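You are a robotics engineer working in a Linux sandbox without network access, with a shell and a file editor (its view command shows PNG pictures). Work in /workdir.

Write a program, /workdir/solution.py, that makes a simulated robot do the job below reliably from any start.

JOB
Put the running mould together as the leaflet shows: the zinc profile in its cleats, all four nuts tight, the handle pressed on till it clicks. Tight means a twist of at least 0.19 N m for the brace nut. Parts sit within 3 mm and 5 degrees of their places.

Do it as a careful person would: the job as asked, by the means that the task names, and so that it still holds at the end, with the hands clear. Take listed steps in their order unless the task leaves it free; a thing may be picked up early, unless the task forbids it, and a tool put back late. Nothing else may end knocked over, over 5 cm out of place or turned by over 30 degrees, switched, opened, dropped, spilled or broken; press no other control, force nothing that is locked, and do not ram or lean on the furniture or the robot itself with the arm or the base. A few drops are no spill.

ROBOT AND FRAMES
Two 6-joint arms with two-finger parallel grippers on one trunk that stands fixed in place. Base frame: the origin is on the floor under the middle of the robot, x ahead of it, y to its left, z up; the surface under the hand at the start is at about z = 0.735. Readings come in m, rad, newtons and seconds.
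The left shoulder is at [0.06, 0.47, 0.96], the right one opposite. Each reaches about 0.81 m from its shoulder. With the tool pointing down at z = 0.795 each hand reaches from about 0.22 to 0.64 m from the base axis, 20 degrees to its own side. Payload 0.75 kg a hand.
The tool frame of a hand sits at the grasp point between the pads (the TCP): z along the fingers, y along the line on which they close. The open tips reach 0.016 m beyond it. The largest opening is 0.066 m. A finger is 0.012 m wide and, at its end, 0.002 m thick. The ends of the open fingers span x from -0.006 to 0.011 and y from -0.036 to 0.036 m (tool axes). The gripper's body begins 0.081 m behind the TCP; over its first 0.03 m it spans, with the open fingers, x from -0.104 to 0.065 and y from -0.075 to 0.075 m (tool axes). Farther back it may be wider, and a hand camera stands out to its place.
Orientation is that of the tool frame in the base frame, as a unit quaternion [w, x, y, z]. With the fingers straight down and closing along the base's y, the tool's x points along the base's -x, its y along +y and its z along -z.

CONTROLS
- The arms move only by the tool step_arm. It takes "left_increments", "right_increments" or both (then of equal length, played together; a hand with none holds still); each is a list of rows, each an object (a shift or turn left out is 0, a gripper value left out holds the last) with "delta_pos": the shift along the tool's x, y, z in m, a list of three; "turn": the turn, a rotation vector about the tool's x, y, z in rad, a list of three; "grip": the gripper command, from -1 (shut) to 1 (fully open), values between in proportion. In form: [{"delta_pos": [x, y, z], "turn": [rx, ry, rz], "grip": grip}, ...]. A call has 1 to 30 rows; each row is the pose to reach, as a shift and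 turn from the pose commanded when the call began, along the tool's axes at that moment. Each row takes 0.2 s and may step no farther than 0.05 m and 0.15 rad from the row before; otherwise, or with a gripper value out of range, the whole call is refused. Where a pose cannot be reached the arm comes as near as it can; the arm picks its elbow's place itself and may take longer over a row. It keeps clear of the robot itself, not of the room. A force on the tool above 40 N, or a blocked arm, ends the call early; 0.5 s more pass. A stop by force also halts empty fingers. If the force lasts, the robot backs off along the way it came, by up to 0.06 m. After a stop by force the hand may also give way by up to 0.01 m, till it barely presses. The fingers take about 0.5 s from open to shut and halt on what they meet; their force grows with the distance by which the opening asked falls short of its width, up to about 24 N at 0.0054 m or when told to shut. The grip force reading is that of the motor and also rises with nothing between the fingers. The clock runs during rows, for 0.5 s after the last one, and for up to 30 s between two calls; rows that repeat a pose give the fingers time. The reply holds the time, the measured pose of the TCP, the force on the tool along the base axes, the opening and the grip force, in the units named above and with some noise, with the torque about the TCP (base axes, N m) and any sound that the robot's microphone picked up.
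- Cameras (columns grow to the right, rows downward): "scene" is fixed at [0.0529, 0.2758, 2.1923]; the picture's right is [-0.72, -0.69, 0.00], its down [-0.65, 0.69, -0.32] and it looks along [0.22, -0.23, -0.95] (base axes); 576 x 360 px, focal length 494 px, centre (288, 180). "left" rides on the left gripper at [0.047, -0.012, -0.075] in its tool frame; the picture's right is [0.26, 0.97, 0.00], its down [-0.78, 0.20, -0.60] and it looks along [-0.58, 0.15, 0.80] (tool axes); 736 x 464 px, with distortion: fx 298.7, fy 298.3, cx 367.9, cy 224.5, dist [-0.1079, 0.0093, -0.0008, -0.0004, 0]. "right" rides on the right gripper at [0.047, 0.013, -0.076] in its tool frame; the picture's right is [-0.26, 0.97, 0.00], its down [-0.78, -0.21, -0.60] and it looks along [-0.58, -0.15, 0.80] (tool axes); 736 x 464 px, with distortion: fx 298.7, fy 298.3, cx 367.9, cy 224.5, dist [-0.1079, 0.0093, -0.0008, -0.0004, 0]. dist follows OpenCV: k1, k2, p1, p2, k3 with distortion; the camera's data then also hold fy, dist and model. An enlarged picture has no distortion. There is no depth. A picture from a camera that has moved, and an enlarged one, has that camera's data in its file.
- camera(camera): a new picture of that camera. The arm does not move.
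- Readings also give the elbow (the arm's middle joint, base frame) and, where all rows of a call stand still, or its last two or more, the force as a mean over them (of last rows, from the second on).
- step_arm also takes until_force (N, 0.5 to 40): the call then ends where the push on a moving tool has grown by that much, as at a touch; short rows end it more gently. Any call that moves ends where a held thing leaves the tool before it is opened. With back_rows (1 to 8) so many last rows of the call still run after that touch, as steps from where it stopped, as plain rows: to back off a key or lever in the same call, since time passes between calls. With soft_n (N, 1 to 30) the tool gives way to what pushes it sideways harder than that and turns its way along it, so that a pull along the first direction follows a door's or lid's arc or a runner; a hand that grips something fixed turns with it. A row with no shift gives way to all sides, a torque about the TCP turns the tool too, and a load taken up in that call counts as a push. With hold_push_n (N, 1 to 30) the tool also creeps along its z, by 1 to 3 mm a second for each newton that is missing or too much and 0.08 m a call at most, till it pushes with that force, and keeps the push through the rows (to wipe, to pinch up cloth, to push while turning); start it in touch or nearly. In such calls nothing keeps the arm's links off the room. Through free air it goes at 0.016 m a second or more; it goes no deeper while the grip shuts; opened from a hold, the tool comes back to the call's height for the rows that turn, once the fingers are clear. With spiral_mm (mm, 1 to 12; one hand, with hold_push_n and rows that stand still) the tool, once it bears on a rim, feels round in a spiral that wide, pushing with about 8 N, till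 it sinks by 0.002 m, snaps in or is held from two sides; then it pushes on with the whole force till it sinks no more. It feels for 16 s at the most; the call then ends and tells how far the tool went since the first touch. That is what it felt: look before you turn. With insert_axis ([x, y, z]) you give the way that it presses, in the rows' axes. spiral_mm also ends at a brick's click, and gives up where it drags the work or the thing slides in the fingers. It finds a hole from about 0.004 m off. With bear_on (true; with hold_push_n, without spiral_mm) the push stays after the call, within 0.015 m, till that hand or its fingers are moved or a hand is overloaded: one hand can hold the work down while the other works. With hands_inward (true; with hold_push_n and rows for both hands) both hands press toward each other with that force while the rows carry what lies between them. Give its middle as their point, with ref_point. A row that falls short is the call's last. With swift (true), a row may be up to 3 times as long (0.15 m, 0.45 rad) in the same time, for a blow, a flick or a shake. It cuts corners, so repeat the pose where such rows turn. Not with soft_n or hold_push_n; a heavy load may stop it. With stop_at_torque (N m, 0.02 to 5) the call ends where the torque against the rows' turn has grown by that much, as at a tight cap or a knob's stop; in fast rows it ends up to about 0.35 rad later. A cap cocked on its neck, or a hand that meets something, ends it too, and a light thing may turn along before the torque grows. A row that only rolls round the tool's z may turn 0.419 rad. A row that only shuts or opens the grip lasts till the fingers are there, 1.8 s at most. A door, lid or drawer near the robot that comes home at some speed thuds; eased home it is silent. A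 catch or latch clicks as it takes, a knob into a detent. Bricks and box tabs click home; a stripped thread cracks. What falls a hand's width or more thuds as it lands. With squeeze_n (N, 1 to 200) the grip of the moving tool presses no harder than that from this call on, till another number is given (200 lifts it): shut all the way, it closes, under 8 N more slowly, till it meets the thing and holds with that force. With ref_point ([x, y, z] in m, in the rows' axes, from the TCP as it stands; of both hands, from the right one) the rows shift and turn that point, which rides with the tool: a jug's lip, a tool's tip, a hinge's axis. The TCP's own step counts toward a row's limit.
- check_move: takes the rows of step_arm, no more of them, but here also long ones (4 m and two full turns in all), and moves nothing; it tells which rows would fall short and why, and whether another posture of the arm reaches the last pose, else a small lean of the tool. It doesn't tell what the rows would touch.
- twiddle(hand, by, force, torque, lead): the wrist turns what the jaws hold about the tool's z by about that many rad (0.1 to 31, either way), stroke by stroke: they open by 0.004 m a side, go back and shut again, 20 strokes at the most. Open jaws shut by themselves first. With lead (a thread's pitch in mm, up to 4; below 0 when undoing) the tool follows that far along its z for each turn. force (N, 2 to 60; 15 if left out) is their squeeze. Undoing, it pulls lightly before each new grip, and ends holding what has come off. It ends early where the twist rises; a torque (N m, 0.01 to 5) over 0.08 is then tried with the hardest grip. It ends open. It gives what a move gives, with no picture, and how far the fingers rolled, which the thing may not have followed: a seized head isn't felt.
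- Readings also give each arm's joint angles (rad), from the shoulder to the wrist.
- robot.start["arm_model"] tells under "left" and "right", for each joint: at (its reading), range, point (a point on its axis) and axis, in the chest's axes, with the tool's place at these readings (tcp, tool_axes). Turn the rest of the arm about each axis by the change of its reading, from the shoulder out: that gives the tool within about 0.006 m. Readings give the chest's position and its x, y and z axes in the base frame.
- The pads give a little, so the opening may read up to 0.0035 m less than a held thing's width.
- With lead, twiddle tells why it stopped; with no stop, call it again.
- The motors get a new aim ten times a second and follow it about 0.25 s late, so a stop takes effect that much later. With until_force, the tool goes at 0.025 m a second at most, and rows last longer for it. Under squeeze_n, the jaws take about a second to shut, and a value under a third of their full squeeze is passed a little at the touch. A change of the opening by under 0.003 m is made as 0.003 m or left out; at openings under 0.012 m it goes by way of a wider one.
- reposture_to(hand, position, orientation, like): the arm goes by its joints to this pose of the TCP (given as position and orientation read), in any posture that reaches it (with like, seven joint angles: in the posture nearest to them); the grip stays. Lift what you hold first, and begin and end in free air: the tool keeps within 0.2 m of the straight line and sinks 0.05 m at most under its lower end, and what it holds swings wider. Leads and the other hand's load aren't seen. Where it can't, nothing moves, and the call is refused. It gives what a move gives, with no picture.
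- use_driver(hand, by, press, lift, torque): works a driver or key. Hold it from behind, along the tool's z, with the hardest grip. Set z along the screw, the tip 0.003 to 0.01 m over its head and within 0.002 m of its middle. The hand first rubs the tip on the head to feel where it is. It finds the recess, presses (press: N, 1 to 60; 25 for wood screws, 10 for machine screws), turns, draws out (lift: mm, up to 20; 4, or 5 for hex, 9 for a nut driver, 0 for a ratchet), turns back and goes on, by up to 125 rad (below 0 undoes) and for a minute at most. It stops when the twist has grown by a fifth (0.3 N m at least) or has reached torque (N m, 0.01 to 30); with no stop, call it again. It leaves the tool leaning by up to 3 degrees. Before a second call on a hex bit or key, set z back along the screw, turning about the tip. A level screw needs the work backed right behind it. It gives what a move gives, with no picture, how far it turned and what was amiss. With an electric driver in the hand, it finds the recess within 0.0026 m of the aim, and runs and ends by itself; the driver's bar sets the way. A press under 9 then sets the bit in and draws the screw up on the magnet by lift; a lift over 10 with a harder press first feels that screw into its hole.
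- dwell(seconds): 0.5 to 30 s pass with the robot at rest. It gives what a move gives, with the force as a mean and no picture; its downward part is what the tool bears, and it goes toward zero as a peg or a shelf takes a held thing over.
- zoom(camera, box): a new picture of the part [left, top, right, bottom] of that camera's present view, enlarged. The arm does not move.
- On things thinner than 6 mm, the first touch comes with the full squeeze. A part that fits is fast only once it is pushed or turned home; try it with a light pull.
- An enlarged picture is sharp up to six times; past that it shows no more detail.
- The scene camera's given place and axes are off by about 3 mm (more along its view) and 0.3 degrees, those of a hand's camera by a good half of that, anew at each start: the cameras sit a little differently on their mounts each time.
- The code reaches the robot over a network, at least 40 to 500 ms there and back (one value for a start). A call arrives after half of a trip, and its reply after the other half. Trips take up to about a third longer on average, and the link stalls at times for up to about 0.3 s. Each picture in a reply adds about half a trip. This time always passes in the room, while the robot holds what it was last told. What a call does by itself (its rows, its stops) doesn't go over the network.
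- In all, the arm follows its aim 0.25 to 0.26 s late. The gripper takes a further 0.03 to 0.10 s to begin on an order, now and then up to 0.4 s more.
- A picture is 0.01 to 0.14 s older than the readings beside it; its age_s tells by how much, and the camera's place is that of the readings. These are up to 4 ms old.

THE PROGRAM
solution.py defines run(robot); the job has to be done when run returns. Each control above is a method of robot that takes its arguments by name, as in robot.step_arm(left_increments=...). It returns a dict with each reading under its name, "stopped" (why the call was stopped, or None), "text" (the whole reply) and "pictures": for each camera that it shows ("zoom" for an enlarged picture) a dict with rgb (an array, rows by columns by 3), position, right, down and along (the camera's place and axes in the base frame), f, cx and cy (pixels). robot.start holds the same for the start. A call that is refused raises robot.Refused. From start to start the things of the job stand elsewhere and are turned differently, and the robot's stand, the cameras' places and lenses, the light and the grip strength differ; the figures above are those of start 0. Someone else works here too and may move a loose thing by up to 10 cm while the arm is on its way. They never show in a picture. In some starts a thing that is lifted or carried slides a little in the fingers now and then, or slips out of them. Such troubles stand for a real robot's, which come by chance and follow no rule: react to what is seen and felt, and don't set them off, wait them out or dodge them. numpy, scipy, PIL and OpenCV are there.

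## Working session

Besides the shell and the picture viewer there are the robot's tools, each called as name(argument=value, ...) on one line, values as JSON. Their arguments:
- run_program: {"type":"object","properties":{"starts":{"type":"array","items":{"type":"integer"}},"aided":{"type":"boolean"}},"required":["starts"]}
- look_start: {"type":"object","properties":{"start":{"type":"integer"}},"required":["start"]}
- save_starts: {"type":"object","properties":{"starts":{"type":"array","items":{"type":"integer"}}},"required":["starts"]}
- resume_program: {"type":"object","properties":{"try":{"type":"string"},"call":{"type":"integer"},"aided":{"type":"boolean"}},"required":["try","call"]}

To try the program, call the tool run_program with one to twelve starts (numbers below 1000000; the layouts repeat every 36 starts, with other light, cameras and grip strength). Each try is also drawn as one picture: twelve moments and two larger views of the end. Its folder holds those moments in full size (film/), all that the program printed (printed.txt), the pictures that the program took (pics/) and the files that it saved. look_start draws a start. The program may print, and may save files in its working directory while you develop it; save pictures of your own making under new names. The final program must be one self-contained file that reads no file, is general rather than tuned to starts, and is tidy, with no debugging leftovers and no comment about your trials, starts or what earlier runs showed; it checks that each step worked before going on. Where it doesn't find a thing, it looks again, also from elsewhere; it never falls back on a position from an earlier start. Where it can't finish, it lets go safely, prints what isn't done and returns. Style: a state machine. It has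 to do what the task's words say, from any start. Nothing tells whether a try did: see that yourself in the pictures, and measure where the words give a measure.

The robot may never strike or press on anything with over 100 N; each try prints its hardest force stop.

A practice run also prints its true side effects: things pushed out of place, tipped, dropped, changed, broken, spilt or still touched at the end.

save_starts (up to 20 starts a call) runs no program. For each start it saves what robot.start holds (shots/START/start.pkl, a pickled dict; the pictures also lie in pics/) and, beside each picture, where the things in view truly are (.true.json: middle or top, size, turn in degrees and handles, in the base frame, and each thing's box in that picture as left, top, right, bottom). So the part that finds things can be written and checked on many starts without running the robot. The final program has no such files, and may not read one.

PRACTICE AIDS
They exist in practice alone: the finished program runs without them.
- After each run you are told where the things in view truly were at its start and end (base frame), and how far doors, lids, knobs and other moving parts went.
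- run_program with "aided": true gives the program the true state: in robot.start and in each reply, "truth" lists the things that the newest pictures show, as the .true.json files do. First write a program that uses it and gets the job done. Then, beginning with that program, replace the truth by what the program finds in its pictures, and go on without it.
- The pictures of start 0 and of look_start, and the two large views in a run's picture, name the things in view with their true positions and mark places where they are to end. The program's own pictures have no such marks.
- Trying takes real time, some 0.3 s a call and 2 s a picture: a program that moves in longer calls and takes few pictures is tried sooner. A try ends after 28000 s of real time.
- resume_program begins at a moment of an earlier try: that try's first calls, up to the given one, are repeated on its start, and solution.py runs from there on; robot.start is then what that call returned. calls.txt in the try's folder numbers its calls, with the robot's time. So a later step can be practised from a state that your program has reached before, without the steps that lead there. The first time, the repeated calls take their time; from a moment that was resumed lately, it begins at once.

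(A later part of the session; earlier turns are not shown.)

```bash
cd /workdir && ls -la && cat build.sh && wc -l src/*.py exp/*.py
```

```text
total 270508
drwxr-xr-x  9 agent agent      4096 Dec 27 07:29 .
drwxr-xr-x 22 root  root       4096 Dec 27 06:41 ..
-rwxr-xr-x  1 agent agent       283 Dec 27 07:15 build.sh
-rw-r--r--  1 agent agent 276382914 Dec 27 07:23 data.pkl
drwxr-xr-x  2 agent agent      4096 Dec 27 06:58 dev
-rw-r--r--  1 agent agent      3727 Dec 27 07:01 dv.py
-rw-r--r--  1 agent agent      2127 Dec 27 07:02 errfit.py
drwxr-xr-x  2 agent agent      4096 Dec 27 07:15 exp
-rw-r--r--  1 agent agent     21626 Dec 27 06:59 fit0.pkl
-rw-r--r--  1 agent agent    451252 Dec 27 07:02 geofit.pkl
-rw-r--r--  1 agent agent      3817 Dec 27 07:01 geofit.py
-rw-r--r--  1 agent agent       709 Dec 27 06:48 mont.py
drwxr-xr-x  2 agent agent      4096 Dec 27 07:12 pics
-rw-r--r--  1 agent agent      2875 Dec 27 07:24 rp.py
drwxr-xr-x 19 agent agent      4096 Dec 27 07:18 runs
drwxr-xr-x 42 agent agent      4096 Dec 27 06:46 shots
-rw-r--r--  1 agent agent      7622 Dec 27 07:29 small.pkl
-rw-r--r--  1 agent agent     49949 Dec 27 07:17 solution.py
drwxr-xr-x  2 agent agent      4096 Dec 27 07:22 src
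drwxr-xr-x  3 agent agent      4096 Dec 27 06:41 start0
-rw-r--r--  1 agent agent      1943 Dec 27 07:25 t.py
-rw-r--r--  1 agent agent       665 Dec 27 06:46 tab.py
#!/bin/bash
# build.sh [exp files...] : concatenates src/*.py (+ exp/dbg.py + given files) into solution.py
cd /workdir
if [ $# -gt 0 ]; then cat src/*.py exp/dbg.py "$@" > solution.py; else cat src/*.py > solution.py; fi
python -c "import ast;ast.parse(open('solution.py').read())"
   93 src/a_base.py
  134 src/b_shapes.py
  163 src/c_picture.py
  163 src/d_scene.py
  207 src/e_arm.py
  122 src/f_space.py
  198 src/g_eyes.py
   58 exp/dbg.py
   27 exp/e1.py
 1165 total
```

```bash
cd /workdir && cat src/a_base.py src/b_shapes.py src/c_picture.py
```

```text
"""Puts the running mould together with two soft-jointed arms and their hand cameras.

Scene   keeps the pose of every part and the errors of both arms in one Kalman filter, fed by model edges.
Eyes    points the hand cameras and finds the parts.
Planner chooses grasps and paths that are in reach and clear of everything.
Job     is the state machine that goes through the leaflet's steps and checks each of them.
"""
import itertools

import cv2
import numpy as np
from scipy.spatial import ConvexHull
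from scipy.spatial.transform import Rotation

MM = 1e-3
DEG = np.pi / 180
X, Y, Z = np.eye(3)


class Failed(Exception):
    """A step did not work out."""


# ---------------------------------------------------------------- poses (4 x 4, alone or stacked)

def pose(R=np.eye(3), p=(0, 0, 0)):
    R, p = np.asarray(R, float), np.asarray(p, float)
    T = np.zeros(np.broadcast_shapes(R.shape[:-2], p.shape[:-1]) + (4, 4))
    T[..., :3, :3], T[..., :3, 3], T[..., 3, 3] = R, p, 1
    return T


def shift(p):
    return pose(p=p)


def rotation(vector):
    vector = np.asarray(vector, float)
    return Rotation.from_rotvec(vector.reshape(-1, 3)).as_matrix().reshape(vector.shape + (3,))


def spin(axis, angle):
    return pose(rotation(np.multiply.outer(angle, axis)))


def turn_of(T):
    return Rotation.from_matrix(T[..., :3, :3].reshape(-1, 3, 3)).as_rotvec().reshape(T.shape[:-2] + (3,))


def inv(T):
    R = np.swapaxes(T[..., :3, :3], -1, -2)
    return pose(R, -(R @ T[..., :3, 3:])[..., 0])


def carry(T, points):
    points = np.asarray(points, float)
    moved = points @ np.swapaxes(T[..., :3, :3], -1, -2)
    return moved + (T[..., :3, 3] if points.ndim == 1 else T[..., None, :3, 3])


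def nudged(T, x):
    """T shifted by x[:3] and turned by x[3:] about its own origin, both along the outer axes."""
    return pose(rotation(x[..., 3:]) @ T[..., :3, :3], T[..., :3, 3] + x[..., :3])


def offset(T, goal):
    """The nudge that takes T to the goal."""
    return np.concatenate([goal[..., :3, 3] - T[..., :3, 3], turn_of(goal @ inv(T))], -1)


def norm(v):
    return np.linalg.norm(v, axis=-1)


def unit(v):
    return v / np.maximum(norm(v), 1e-12)[..., None]


def angle_between(a, b):
    return np.arccos(np.clip(np.sum(unit(a) * unit(b), -1), -1, 1))


def heading(T):
    return np.arctan2(T[..., 1, 0], T[..., 0, 0])


def combinations(*values):
    return np.array(list(itertools.product(*values)), float).T


def sigmas(mm, deg):
    return np.r_[np.broadcast_to(mm, 3) * MM, np.broadcast_to(deg, 3) * DEG]


# ---------------------------------------------------------------- shapes (drawn in mm)

COLOURS = {'wood': (205, 165, 108), 'batten': (180, 148, 98), 'board': (88, 80, 73), 'table': (185, 148, 95),
           'cleat': (150, 82, 42), 'zinc': (125, 125, 122), 'steel': (150, 148, 145), 'brass': (170, 135, 48),
           'red': (165, 40, 32), 'hole': (45, 28, 15), 'black': (30, 28, 24), 'paper': (225, 222, 215)}


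class Solid:
    """A convex piece. Its edges are looked for in pictures unless it is only a backdrop."""

    def __init__(self, corners, stuff, backdrop=False):
        self.corners = np.array(corners, float) * MM
        self.stuff, self.backdrop = stuff, backdrop
        hull = ConvexHull(self.corners)
        self.planes = hull.equations[np.unique(hull.equations.round(6), axis=0, return_index=True)[1]]
        ends, faces = [], []
        for i, (triangle, neighbours) in enumerate(zip(hull.simplices, hull.neighbors)):
            for k, j in enumerate(neighbours):
                if j > i and hull.equations[i, :3] @ hull.equations[j, :3] < 1 - 1e-8:
                    ends.append(np.delete(triangle, k))
                    faces.append([hull.equations[i], hull.equations[j]])
        self.ends, self.faces = self.corners[np.array(ends)], np.array(faces)
        self.sharp = angle_between(self.faces[:, 0, :3], self.faces[:, 1, :3]) > 28 * DEG
        self.triangles = self.corners[hull.simplices]
        self.centre = (self.corners.min(0) + self.corners.max(0)) / 2
        self.radius = norm(self.corners - self.centre).max()

    def hit(self, origin, rays):
        """Distance along each ray to the piece (inf for a miss), and the normal there."""
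        slope = rays @ self.planes[:, :3].T
        slope[np.abs(slope) < 1e-12] = 1e-12
        t = -(self.planes[:, :3] @ origin + self.planes[:, 3]) / slope
        entering = np.where(slope < 0, t, -np.inf)
        face = entering.argmax(1)
        enter = entering[np.arange(len(rays)), face]
        met = (enter < np.where(slope > 0, t, np.inf).min(1)) & (enter > 0)
        return np.where(met, enter, np.inf), self.planes[face, :3]


def box(xs, ys, zs, stuff, backdrop=False):
    return Solid(list(itertools.product(xs, ys, zs)), stuff, backdrop)


def lathe(profile, stuff, x=0, y=0, sides=32, backdrop=False):
    angles = np.arange(sides) * 2 * np.pi / sides
    return Solid([(x + r * np.cos(a), y + r * np.sin(a), z) for z, r in profile for a in angles], stuff, backdrop)


def plate(xs, outline, stuff):
    return Solid([(x, y, z) for x in xs for y, z in outline], stuff)


def bore(z, outward, radius, x=0):
    return lathe([(z - 0.1 * outward, radius), (z + 0.02 * outward, radius)], 'hole', x, sides=16)


def stud(x, y):
    return lathe([(84, 3), (104.6, 3), (105.6, 2.1)], 'steel', x, y, 16)


def board_shape():
    solids = [box((-179.5, 179.5), (-450, 450), (-9, 0), 'board'),
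              box((-193, 600), (-900, 900), (-40, -9), 'table', backdrop=True)]
    solids += [box((10, 119.5), (y - 5, y + 5), (0, 8), 'batten') for y in (250.4, 350.4)]
    solids += [box((4.4 + s * 1.5, 4.4 + s * 9.5), (-370.4, -220.4), (0, 18), 'batten') for s in (-1, 1)]
    solids += [box((89.7 + s * 9.6, 89.7 + s * 17.4), (y - 6, y + 6), (0, 15), 'batten')
               for s in (-1, 1) for y in (-215.4, -420)]
    return solids + [lathe([(0, 3), (12, 3)], 'batten', -50, y, 12, backdrop=True) for y in (280, 360)]


def slipper_shape():
    solids = [box((-125, 125), (-25, 25), (0, 13), 'wood')]
    for s in (-1, 1):
        solids += [box((s * 9.7, s * 125), (-25, 25), (13, 23), 'wood'), stud(s * 100, 0),
                   lathe([(23, 3), (84, 3)], 'batten', s * 100, 0, 16)]
    return solids


def stock_shape():
    under = [(42, 0), (26.3, 0), (26.3, 13.3), (-26.3, 13.3), (-26.3, 0), (-41.8, 0), (-41.8, 50.5), (-69, 50.5),
             (-99.5, 26.5), (-130, 24.5), (-156.3, 11), (-156.3, 0), (-182, 0)]
    solids = [plate((-9, 9), [a, b, (b[0], 84), (a[0], 84)], 'wood') for a, b in zip(under, under[1:]) if a[0] != b[0]]
    solids += [stud(0, -100), stud(0, -158), lathe([(84, 4), (94.8, 4), (96, 2.8)], 'steel', 0, 5.3, 16)]
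    for outer, slot, lip in ((-27, -33.5, -39.8), (-173, -166.5, -160.2)):
        solids += [box((-9, -12.2), (outer, slot), (2, 84), 'cleat'), box((-12.2, -16.7), (outer, lip), (2, 81), 'cleat')]
    return solids


def zinc_shape():
    return [box((-1, 1), (-66, 66), (40, 78.5), 'zinc'), box((-1, 1), (53.7, 66), (0, 40), 'zinc'),
            plate((-1, 1), [(66, 78.5), (64.7, 101), (40.9, 101), (39, 78.5)], 'zinc'),
            plate((-1, 1), [(-66, 40), (-66, 0), (-50, 0), (19, 16), (27, 24), (31, 40)], 'zinc')]


def brace_shape(half):
    arc = np.linspace(-np.pi / 2, np.pi / 2, 13)
    rim = [(s * (half + 11.2 * np.cos(a)), 11.2 * np.sin(a), z) for s in (-1, 1) for a in arc for z in (0, 10)]
    return [Solid(rim, 'wood')] + [bore(z, way, 3.6, s * half) for s in (-1, 1) for z, way in ((10, 1), (0, -1))]


def pillar_shape():
    return [lathe([(0, 10), (61, 10)], 'cleat'), bore(61, 1, 3.5), bore(0, -1, 3.5)]


def nut_shape():
    return [lathe([(5.5, 12.3), (15, 12.3), (16, 11.4)], 'brass'), lathe([(0, 6.5), (5.5, 6.5)], 'brass'),
            bore(16, 1, 3), bore(0, -1, 3)]


def handle_shape():
    return [lathe([(0, 10), (14, 10.5)], 'red'), lathe([(14, 10.5), (26, 15), (35, 14.5), (41, 9.5)], 'red'),
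            bore(0, -1, 4)]


def leaflet_shape():
    return [Solid([(x + t, y, z) for x, z in ((0, 0), (140, 262)) for t in (0, 4) for y in (-210, 210)], 'paper')]


def finger_shape(side):
    """One finger, with its pad on the plane y = 0 of the tool's frame."""
    pieces = [[(-3.5, 17, 0, 3), (9, 17, 0, 3), (-17, -58, 2, 21), (-15, -64, 2, 21), (24, -44, 1.5, 21), (0, -25, 1, 18)],
              [(22, -42, 1.5, 21), (29, -49, 1.5, 21), (32, -56, 1.5, 21), (26, -66, 1.5, 21), (-14, -64, 2, 21)],
              [(x, z, 2.5, 22) for x in (-14, 25) for z in (-62, -95)]]
    return [Solid([(x, side * y, z) for x, z, *ys in piece for y in ys], 'black', True) for piece in pieces]


FINGERS = {side: finger_shape(side) for side in (-1, 1)}
PALM = [box((-40, 40), (-75, 75), (-125, -81), 'black', True), box((-104, -40), (-32, 32), (-128, -81), 'black', True),
        lathe([(-235, 38), (-125, 38)], 'black', sides=12, backdrop=True)]
CAMERA_CASE = box((40, 80), (-40, 40), (-125, -68), 'black', True)

FOREARM = lathe([(-30, 42), (335, 42)], 'black', sides=12, backdrop=True)


# ---------------------------------------------------------------- pictures

GAMMA = 1.2


class Picture:
    """A hand camera's picture with its lens. Its pose rides on the camera's estimate until it is pinned."""

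    def __init__(self, data, arm):
        self.rgb, self.arm = np.asarray(data['rgb']), arm
        self.size = np.array(self.rgb.shape[1::-1])
        self.focal = np.array([data['f'], data.get('fy', data['f'])])
        self.centre = np.array([data['cx'], data['cy']]) - 0.5
        self.lens = np.array(data.get('dist', np.zeros(5)), float)
        u, _, vt = np.linalg.svd(np.array([data['right'], data['down'], data['along']], float).T)
        self.mount = inv(arm.reading @ shift(arm.lens_place)) @ pose(u @ vt, data['position'])
        self.anchor, self.blurred, self.blockers = arm.camera, {}, None

    @property
    def pose(self):
        return self.anchor.world @ self.mount

    def pin(self, node):
        """Ties the picture to a thing that stays put, so that it can be used after the arms have moved on."""
        self.blockers = [body for arm in self.arm.scene.arms for body in arm.bodies()]
        self.anchor, self.mount = node, inv(node.world) @ self.pose
        return self

    def pixels(self, points):
        """Pixels of points that are given in the camera's frame."""
        x, y = (points[..., k] / np.maximum(points[..., 2], 1e-4) for k in (0, 1))
        if self.lens.any():
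            k1, k2, p1, p2, _ = self.lens
            r2 = np.minimum(x * x + y * y, 4.0)
            gain = 1 + k1 * r2 + k2 * r2 * r2
            x, y = (x * gain + 2 * p1 * x * y + p2 * (r2 + 2 * x * x), y * gain + p1 * (r2 + 2 * y * y) + 2 * p2 * x * y)
        return np.stack([x, y], -1) * self.focal + self.centre

    def project(self, points):
        return self.pixels(carry(inv(self.pose), points))

    def rays(self, uv):
        uv = np.atleast_2d(np.asarray(uv, float))
        points = np.c_[(uv - self.centre) / self.focal, np.ones(len(uv))]
        for _ in range(12 if self.lens.any() else 0):
            points[:, :2] += (uv - self.pixels(points)) / self.focal
        return unit(points) @ self.pose[:3, :3].T

    def inside(self, uv, margin=3):
        return np.all((uv > margin) & (uv < self.size - 1 - margin), -1)

    def sample(self, uv, blur=0.7):
        """Colours, lifted a little off black, at a two-dimensional array of pixels."""
        if blur not in self.blurred:
            self.blurred[blur] = cv2.GaussianBlur(self.rgb.astype(np.float32), (0, 0), blur) + 12
        return cv2.remap(self.blurred[blur], uv.astype(np.float32), None, cv2.INTER_LINEAR,
                         borderMode=cv2.BORDER_REPLICATE)


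def cast(bodies, origin, rays):
    """Distance, expected log colour and body number of the first piece that each ray meets."""
    depth, owner = np.full(len(rays), np.inf), np.full(len(rays), -1)
    colour = np.zeros((len(rays), 3))
    for number, (solids, T) in enumerate(bodies):
        start, ways = carry(inv(T), origin), rays @ T[:3, :3]
        for solid in solids:
            to = solid.centre - start
            near = np.flatnonzero(to @ to - np.maximum(ways @ to, 0) ** 2 < solid.radius ** 2)
            if len(near):
                t, normal = solid.hit(start, ways[near])
                first = t < depth[near]
                light = 0.55 + 0.45 * np.maximum(normal[first] @ T[2, :3], -0.5)
                k = near[first]
                depth[k], owner[k], colour[k] = t[first], number, np.outer(light, COLOURS[solid.stuff])
    return depth, np.log(colour + 12), owner


def tinted(step):
    """A step in log colour, with its hue counting for more than its brightness."""
    return 2.0 * step - 1.3 * step.mean(-1, keepdims=True)


class Outline:
    """Points on the visible edges of a body, with the step in colour that is expected across each."""

    def __init__(self, picture, body, others, most=260):
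        solids, T = body
        self.picture, camera = picture, picture.pose
        view = inv(camera) @ T
        eye = inv(view)[:, 3]
        ends = []
        for solid in solids:
            front = solid.faces @ eye > 0
            if not solid.backdrop:
                ends.append(solid.ends[np.where(solid.sharp, front.any(1), front[:, 0] != front[:, 1])])
        a, b = np.concatenate(ends).transpose(1, 0, 2)
        count = np.clip(norm(b - a) / norm(eye[:3] - (a + b) / 2) * picture.focal[0] / 3 + 0.7, 1, 600).astype(int)
        edge = np.repeat(np.arange(len(a)), count)
        share = (np.arange(len(edge)) - np.repeat(np.cumsum(count) - count, count) + 0.5) / count[edge]
        self.points, self.along = a[edge] + (b - a)[edge] * share[:, None], unit(b - a)[edge]
        self.step = np.zeros_like(self.points)
        seen = carry(view, self.points)
        self.keep((seen[:, 2] > 0.02) & picture.inside(picture.pixels(seen), 5), 3 * most)
        self.hidden = 1.0
        if len(self):
            uv, across = self.place(T)
            to = carry(T, self.points) - camera[:3, 3]
            rays = np.concatenate([unit(to), picture.rays(uv - 0.8 * across), picture.rays(uv + 0.8 * across)])
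            depth, colour, owner = (v.reshape((3, len(self)) + v.shape[1:])
                                    for v in cast([body] + others, camera[:3, 3], rays))
            self.step = tinted(colour[2] - colour[1])
            self.hidden = np.mean((owner[0] > 0) & (depth[0] < norm(to) - 1 * MM))
            self.keep((depth[0] > norm(to) - 0.4 * MM) & (depth[1:].min(0) > norm(to) - 10 * MM)
                      & np.isfinite(depth[1:]).all(0) & (norm(self.step) > 0.12), most)

    def __len__(self):
        return len(self.points)

    def keep(self, mask, most):
        k = np.flatnonzero(mask)
        if len(k) > most:
            k = k[np.linspace(0, len(k) - 1, most).astype(int)]
        self.points, self.along, self.step = self.points[k], self.along[k], self.step[k]

    def place(self, T):
        """Pixels of the points, and the directions across the edges, for one or many poses of the body."""
        view = inv(self.picture.pose) @ T
        uv = self.picture.pixels(carry(view, self.points))
        tangent = unit(self.picture.pixels(carry(view, self.points + 1e-5 * self.along)) - uv)
        return uv, tangent[..., ::-1] * (-1, 1)

    def scores(self, poses, gap):
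        """How well each pose of the body agrees with the picture, looking gap pixels to both sides of the edges."""
        blur, scores = max(0.7, 2 ** np.floor(np.log2(gap / 2))), []
        for first in range(0, len(poses), 1000):
            uv, across = self.place(poses[first:first + 1000])
            step = tinted(np.log(self.picture.sample(uv + gap * across, blur) / self.picture.sample(uv - gap * across, blur)))
            agreement = np.sum(step * unit(self.step), -1) / (norm(step) + 0.25)
            scores.append(np.mean(agreement * self.picture.inside(uv), -1))
        return np.concatenate(scores)

    def slopes(self, T):
        """Pixels that each point moves across its edge for a nudge of the body."""
        uv, across = self.place(T)
        points = carry(T, self.points)
        g = np.sum((self.picture.project(points + 1e-6 * np.eye(3)[:, None]) - uv) * across, -1).T / 1e-6
        return np.c_[g, np.cross(points - T[:3, 3], g)]

    def match(self, T, reach):
        """How many pixels across its edge each point is seen, and how clearly."""
        uv, across = self.place(T)
        line = self.picture.sample(uv[:, None] + np.arange(-reach - 2, reach + 3)[:, None] * across[:, None])
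        line = (line / line.mean(1, keepdims=True)) ** GAMMA / GAMMA
        response = np.einsum('nkc,nc->nk', tinted(line[:, 2:] - line[:, :-2]) / 2, unit(self.step))
        steps, middle = np.arange(-reach, reach + 1), response[:, 1:-1]
        peak = (middle >= response[:, :-2]) & (middle >= response[:, 2:])
        k = np.where(peak, np.sqrt(np.maximum(middle, 0)) * np.exp(-0.6 * (steps / reach) ** 2), -1).argmax(1)
        rows = np.arange(len(k))
        a, b, c = (response[rows, k + i] for i in range(3))
        found = steps[k] + np.clip(0.5 * (a - c) / np.minimum(a - 2 * b + c, -1e-9), -0.5, 0.5)
        return found, np.where(peak[rows, k], np.clip((b - 0.012) / 0.04, 0, 1), 0)
```

```bash
cd /workdir && cat src/d_scene.py src/e_arm.py
```

```text
# ---------------------------------------------------------------- the estimate of the scene

def twist_block(T, axes, about):
    """The nudge at the point 'about' that follows from a nudge of T along the given axes."""
    return np.block([[axes, np.cross(axes.T, about - T[:3, 3]).T], [np.zeros((3, 3)), axes]])


class Node:
    """A frame whose pose in its parent's frame is uncertain."""

    def __init__(self, scene, parent, local, spread):
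        self.scene, self.span = scene, scene.enrol(self, 6)
        self.attach(parent, local, spread)

    def attach(self, parent, local, spread):
        self.parent, self.local = parent, local
        self.scene.fade(self.span, 0, spread)

    def loosen(self, spread):
        self.scene.covariance[self.span, self.span] += np.diag(spread ** 2)

    @property
    def world(self):
        return self.local if self.parent is None else self.parent.world @ self.local

    @property
    def place(self):
        return self.world[:3, 3]

    def twists(self, about):
        if self.parent is None:
            matrix, axes = np.zeros((6, len(self.scene.covariance))), np.eye(3)
        else:
            matrix, axes = self.parent.twists(about), self.parent.world[:3, :3]
        matrix[:, self.span] = twist_block(self.world, axes, about)
        return matrix

    def correct(self, x):
        self.local = nudged(self.local, x)


class Part(Node):
    """A thing on the table. Round parts have their axis along z."""

    def __init__(self, scene, name, kind, solids):
        super().__init__(scene, None, pose(), np.zeros(6))
        self.name, self.kind, self.solids = name, kind, solids
        self.round = kind in ('pillar', 'nut', 'handle')
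        self.corners = np.concatenate([solid.corners for solid in solids if not solid.backdrop])
        self.middle = (self.corners.min(0) + self.corners.max(0)) / 2
        self.radius = norm(self.corners - self.middle).max()
        self.known, self.seat = False, None

    @property
    def centre(self):
        return carry(self.world, self.middle)

    @property
    def body(self):
        return self.solids, self.world


class Scene:
    """All uncertain frames and their joint covariance."""

    def __init__(self):
        self.members, self.parts, self.arms = [], [], []
        self.covariance = np.zeros((0, 0))
        self.random = np.random.default_rng(0)

    def enrol(self, member, size):
        self.members.append(member)
        self.covariance = np.pad(self.covariance, (0, size))
        return slice(len(self.covariance) - size, len(self.covariance))

    def add(self, name, kind, solids):
        self.parts.append(Part(self, name, kind, solids))
        return self.parts[-1]

    def fade(self, span, kept, spread):
        self.covariance[span] *= kept
        self.covariance[:, span] *= kept
        self.covariance[span, span] += (1 - kept ** 2) * np.diag(spread ** 2)

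    def correct(self, x):
        for member in self.members:
            if x[member.span].any():
                member.correct(x[member.span])

    def bodies(self, picture, without=None):
        """All that may show in the picture."""
        parts = [part.body for part in self.parts if part.known and part is not without]
        return parts + (picture.blockers or [body for arm in self.arms for body in arm.bodies()])

    def doubt(self, node, base, about):
        """Root of the covariance of the node's pose against the base's, and the gain that maps it to all states."""
        relative = node.twists(about) - base.twists(about)
        root = np.linalg.cholesky(relative @ self.covariance @ relative.T + 1e-12 * np.eye(6))
        return root, np.linalg.solve(root, relative @ self.covariance).T

    def fit(self, picture, part, least=0.45):
        """Corrects the estimate by the part's edges. Gives their share that was found, or None if it is out of view."""
        outline = Outline(picture, part.body, self.bodies(picture, part))
        if len(outline) < 12:
            return None
        root, gain = self.doubt(part, picture.anchor, part.place)
        u = self.search(outline, part.world, root)
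        self.correct(gain @ u)
        share, information = 0.0, None
        for attempt, reach in enumerate((5, 3, 3)):
            if attempt == 1 or (attempt == 0 and norm(outline.slopes(part.world) @ root @ u) > 2 * len(outline) ** 0.5):
                outline = Outline(picture, part.body, self.bodies(picture, part))
            if len(outline) < 12:
                share = None
                break
            step, information, share = self.refine(outline, part.world, root, u, reach)
            self.correct(gain @ step)
            u = u + step
        if share is None or share < least or norm(u) > 7:
            self.correct(-gain @ u)
            return share and min(share, least / 2)
        self.covariance -= gain @ (np.eye(6) - np.linalg.inv(information)) @ gain.T
        return share

    def search(self, outline, T, root):
        """The best-scoring correction, in standard deviations, from ever narrower random trials."""
        slopes = outline.slopes(T) @ root
        mean, cloud = np.zeros(6), np.eye(6) * 1.5
        for _ in range(9):
            width = np.sqrt(np.mean(np.sum((slopes @ cloud) ** 2, 1)))
            if width < 1.5:
                break
            trials = mean + self.random.standard_normal((400, 6)) @ cloud.T
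            trials[0] = mean
            scores = outline.scores(nudged(T, trials @ root.T), np.clip(width / 3, 1.5, 12))
            best = trials[np.argsort(0.002 * np.sum(trials ** 2, 1) - scores)[:24]]
            weights = np.linspace(1, 0.05, len(best)) ** 2
            mean = np.average(best, 0, weights)
            cloud = np.linalg.cholesky(1.2 * np.cov(best.T, aweights=weights) + 0.05 * cloud @ cloud.T)
        return mean

    @staticmethod
    def refine(outline, T, root, u, reach):
        """A robust least-squares step from u, the information that it rests on, and the share of edge that agrees."""
        found, clear = outline.match(T, reach)
        slopes = outline.slopes(T)
        noise = np.hypot(0.3, 0.15 * MM * norm(slopes[:, :3]))
        slopes, step = slopes @ root, np.zeros(6)
        for width in np.linspace(reach / 2, 0, 7):
            agreeing = clear / (1 + ((found - slopes @ step) / np.maximum(width, 2.5 * noise)) ** 2) ** 2
            weights = agreeing / noise ** 2 / max(2, agreeing.sum() / 20)
            information = np.eye(6) + (slopes.T * weights) @ slopes
            step = np.linalg.solve(information, (slopes.T * weights) @ found - u)
        return step, information, np.mean(clear * (np.abs(found - slopes @ step) < np.maximum(1.2, 3 * noise)))

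    def absorb(self, picture):
        """Fits every known part to the picture, the best-anchored first. Gives the share of edge found for each."""
        eye = picture.pose[:3, 3]
        parts = sorted((part for part in self.parts if part.known),
                       key=lambda part: (part.kind != 'board', -part.radius / norm(part.centre - eye)))
        return {part: self.fit(picture, part) for part in parts}


# ---------------------------------------------------------------- the arms

LINKS = np.array([(0, 0, 0), (0, 0, 0), (0.06, 0, 0.3), (0, 0, 0.3), (0, 0, 0), (0, 0, 0)])
WRIST_TO_TOOL = 0.1997
LOWEST = np.array([-0.9, -1.6, 0.55, -1.9, 0.3, -2.85])
HIGHEST = np.array([1.9, 1.1, 2.8, 1.9, 2.1, 2.85])
HOME = np.array([0.0, -0.25, 1.8, 0.0, 1.55, 0.0])
DOWN = spin(Y, np.pi)
OPEN = 0.066


class Arm:
    """An arm: its kinematics with the errors learnt so far, and moves that allow for its joints' friction."""

    def __init__(self, rig, scene, side):
        self.rig, self.scene, self.side = rig, scene, side
        start, sign = rig.robot.start, 1 if side == 'right' else -1
        self.shoulder = np.array(start['chest position']) + (0.06, -0.47 * sign, 0)
        self.axes = np.array([sign * Z, Y, Y, sign * Z, Y, sign * Z])
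        self.errors = np.zeros(9)
        self.span = scene.enrol(self, 9)
        scene.fade(self.span, 0, np.r_[np.array([0.6, 0.5, 0.6, 2, 2.2, 3]) * DEG, np.full(3, 3.5 * MM)])
        self.hand = Node(scene, self, pose(), sigmas(0.5, 0.12))
        self.q = None
        self.read(start)
        self.lens_place = carry(inv(self.reading), start['pictures'][side]['position'])
        self.camera = Node(scene, self.hand, shift(self.lens_place), sigmas(1.8, 0.3))
        self.aim, self.synced = self.q.copy(), False
        self.lag_rising = np.array([-2.5, 4, -1, -4, -5, -6]) * 1e-3
        self.lag_falling = np.array([3.5, 46, 9, 4, 8, 6]) * 1e-3
        self.load = None
        scene.arms.append(self)

    def frames(self, q):
        """The frames of the six joints and of the tool, without the errors."""
        frames = [shift(self.shoulder)]
        for k in range(6):
            frames.append(frames[-1] @ shift(LINKS[k]) @ spin(self.axes[k], q[..., k]))
        return frames[1:] + [frames[-1] @ shift(WRIST_TO_TOOL * Z)]

    def solve(self, T):
        """Joint angles for a pose of the tool, without the errors; NaN beyond reach."""
        wrist = T[..., :3, 3] - T[..., :3, 2] * WRIST_TO_TOOL - self.shoulder
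        upper, fore, kink = norm(LINKS[2]), norm(LINKS[3]), np.arctan2(LINKS[2, 0], LINKS[2, 2])
        cosine = (norm(wrist) ** 2 - upper ** 2 - fore ** 2) / (2 * upper * fore)
        bend = np.arccos(np.clip(cosine, -1, 1))
        swing = np.arctan2(wrist[..., 1], wrist[..., 0])
        pitch = (np.arctan2(norm(wrist[..., :2]), wrist[..., 2]) - kink
                 - np.arctan2(fore * np.sin(bend), upper + fore * np.cos(bend)))
        rest = inv(spin(Z, swing) @ spin(Y, pitch + bend + kink)) @ T
        sign = self.axes[0, 2]
        q = np.stack([sign * swing, pitch, bend + kink, sign * np.arctan2(rest[..., 1, 2], rest[..., 0, 2]),
                      np.arccos(np.clip(rest[..., 2, 2], -1, 1)), sign * np.arctan2(rest[..., 2, 1], -rest[..., 2, 0])], -1)
        return np.where(np.abs(cosine)[..., None] > 1, np.nan, q)

    def tool_at(self, q):
        return shift(self.errors[6:]) @ self.frames(q + self.errors[:6])[-1] @ self.hand.local

    def joints_for(self, T):
        return self.solve(shift(-self.errors[6:]) @ T @ inv(self.hand.local)) - self.errors[:6]

    @staticmethod
    def margin(q):
        """How far the joints are from their limits; negative beyond them."""
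        return np.nan_to_num(np.minimum(q - LOWEST, HIGHEST - q).min(-1), nan=-1.0)

    def read(self, reply):
        w, x, y, z = reply[self.side + '_orientation']
        self.reading = pose(Rotation.from_quat([x, y, z, w]).as_matrix(), reply[self.side + '_position'])
        self.width, self.squeeze = reply[self.side + '_width'], reply[self.side + '_grasp_force']
        self.force = np.array(reply[self.side + '_wrist_force'])
        rough, q = np.delete(reply[self.side + '_joint angles'], 2), self.solve(self.reading)
        q = q if np.all(np.abs(q - rough) < 0.05) else rough
        if self.q is not None:
            kept = np.exp(-np.sum(np.maximum(np.abs(q - self.q) - 0.002, 0)) / 1.2)
            self.scene.fade(self.hand.span, kept, sigmas(0.5, 0.12))
            self.hand.local = nudged(pose(), kept * offset(pose(), self.hand.local))
        self.q = q
        self.remainder = inv(self.frames(q)[-1]) @ self.reading
        self.correct(np.zeros(9))

    def correct(self, x):
        self.errors = self.errors + x
        self.joints = shift(self.errors[6:]) @ np.array(self.frames(self.q + self.errors[:6]))
        self.world = self.joints[-1] @ self.remainder

    def twists(self, about):
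        axes = np.einsum('kij,kj->ki', self.joints[:6, :3, :3], self.axes)
        matrix = np.zeros((6, len(self.scene.covariance)))
        matrix[:, self.span] = np.c_[np.c_[np.cross(axes, about - self.joints[:6, :3, 3]), axes].T, np.eye(6)[:, :3]]
        return matrix

    @property
    def tool(self):
        return self.hand.world

    def bodies(self):
        tool = self.tool
        fingers = [(FINGERS[side], tool @ shift(side * self.width / 2 * Y)) for side in (-1, 1)]
        return fingers + [(PALM, tool), ([FOREARM], self.joints[2])]

    def send(self, aims, width=None, **options):
        """Commands these joint angles, a row for each."""
        for first in range(0, len(aims), 30):
            chunk = np.array(aims[first:first + 30])
            steps = inv(self.frames(self.aim)[-1]) @ self.frames(chunk)[-1]
            rows = [{'delta_pos': step[:3, 3].tolist(), 'turn': turn_of(step).tolist()} for step in steps]
            if width is not None:
                for row in rows:
                    row['grip'] = float(np.clip(2 * width / OPEN - 1, -1, 1))
            reply = self.rig.call('step_arm', **{self.side + '_increments': rows}, **options)
            self.aim = chunk[-1]
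            if reply['stopped']:
                self.lose_aim()
                break
        return reply

    def lose_aim(self):
        self.aim, self.synced = self.q - (self.lag_rising + self.lag_falling) / 2, False

    def sync(self):
        """Makes the commanded pose known again. The hand has to be in free air."""
        if not self.synced:
            aim = np.clip(self.q - self.lag_falling, LOWEST - 0.1, HIGHEST + 0.05)
            T = self.frames(aim)[-1]
            self.rig.call('reposture_to', hand=self.side, position=T[:3, 3].tolist(),
                          orientation=np.roll(Rotation.from_matrix(T[:3, :3]).as_quat(), 1).tolist(),
                          like=np.insert(aim, 2, 0).tolist())
            self.aim, self.synced = aim, True

    def paced(self, aims, pace):
        """The same way from the present aim, in rows of at most pace metres."""
        rows, last = [], self.aim
        for aim in aims:
            trace = self.frames(last + np.linspace(0, 1, 9)[:, None] * (aim - last))[-1]
            steps = offset(trace[:-1], trace[1:])
            count = int(np.ceil(8 * max(norm(steps[:, :3]).max() / pace, norm(steps[:, 3:]).max() / 0.13, 1e-3)))
            rows += [last + (aim - last) * (k + 1) / count for k in range(count)]
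            last = aim
        return rows

    def follow(self, path, pace=0.04, width=None, **options):
        """Goes through these joint angles, each commanded beyond by what its friction will hold back."""
        aims, last, lag = [], self.q, np.clip(self.q - self.aim, self.lag_rising, self.lag_falling)
        for q in path:
            lag = np.where(q - last > 1e-3, self.lag_rising, np.where(q - last < -1e-3, self.lag_falling, lag))
            aims += [last - lag, q - lag] if np.abs(q - last).max() > 0.05 else [q - lag]
            last = q
        aims = self.paced(aims, pace)
        return self.send(aims + aims[-1:], width, **options)

    def settle(self, goal, within=1 * MM, tries=8, point=(0, 0, 0), weights=(1, 1, 1)):
        """Corrects the aim until a point of the tool's frame is where the goal puts it. Gives the miss."""
        wanted = carry(goal, point)
        for attempt in range(tries + 1):
            miss = wanted - carry(self.tool, point)
            lean = offset(self.tool, goal)[3:]
            if attempt == tries or (norm(miss * weights) < within and norm(lean) < 1 * DEG):
                return norm(miss * weights)
            q = self.joints_for(goal)
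            if np.isnan(q).any():
                return np.inf
            change = q - self.q
            change[3:] *= np.abs(change[3:]) > 0.01
            slopes = self.twists(carry(self.tool, point))[:3, self.span][:, :6]
            change[:3] = np.linalg.solve(slopes[:, :3].T @ slopes[:, :3] + 1e-5 * np.eye(3),
                                         slopes[:, :3].T @ (miss - slopes[:, 3:] @ change[3:]))
            change[:3] *= np.abs(change[:3]) * norm(slopes[:, :3].T * weights) > 0.45 * within
            self.budge(change)

    def budge(self, change):
        """Moves some joints a little, and learns their friction from how far they went."""
        lag = np.where(change > 0, self.lag_rising, self.lag_falling)
        aim = np.where(change == 0, self.aim, self.q + change - lag)
        if not self.send(self.paced([aim], 0.015))['stopped'] and self.synced:
            surprise = np.clip(self.q - self.aim - lag, -0.01, 0.01) / 2
            self.lag_rising = self.lag_rising + surprise * (change > 0)
            self.lag_falling = np.maximum(self.lag_falling + surprise * (change < 0), self.lag_rising)

    def grip(self, width, **options):
        return self.send([self.aim] * 3, width, **options)


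class Rig:
    """The robot with both arms; every reply updates their readings."""

    def __init__(self, robot, scene):
        self.robot, self.heard = robot, ''
        self.left, self.right = self.arms = [Arm(self, scene, side) for side in ('left', 'right')]

    def call(self, control, **arguments):
        reply = getattr(self.robot, control)(**arguments)
        for arm in self.arms:
            if arm.side + '_position' in reply:
                arm.read(reply)
        return reply

    def other(self, arm):
        return self.left if arm is self.right else self.right

    def photograph(self, arm):
        return Picture(self.call('camera', camera=arm.side)['pictures'][arm.side], arm)

    def enlarge(self, arm, area):
        return Picture(self.call('zoom', camera=arm.side, box=[int(v) for v in area])['pictures']['zoom'], arm)
```

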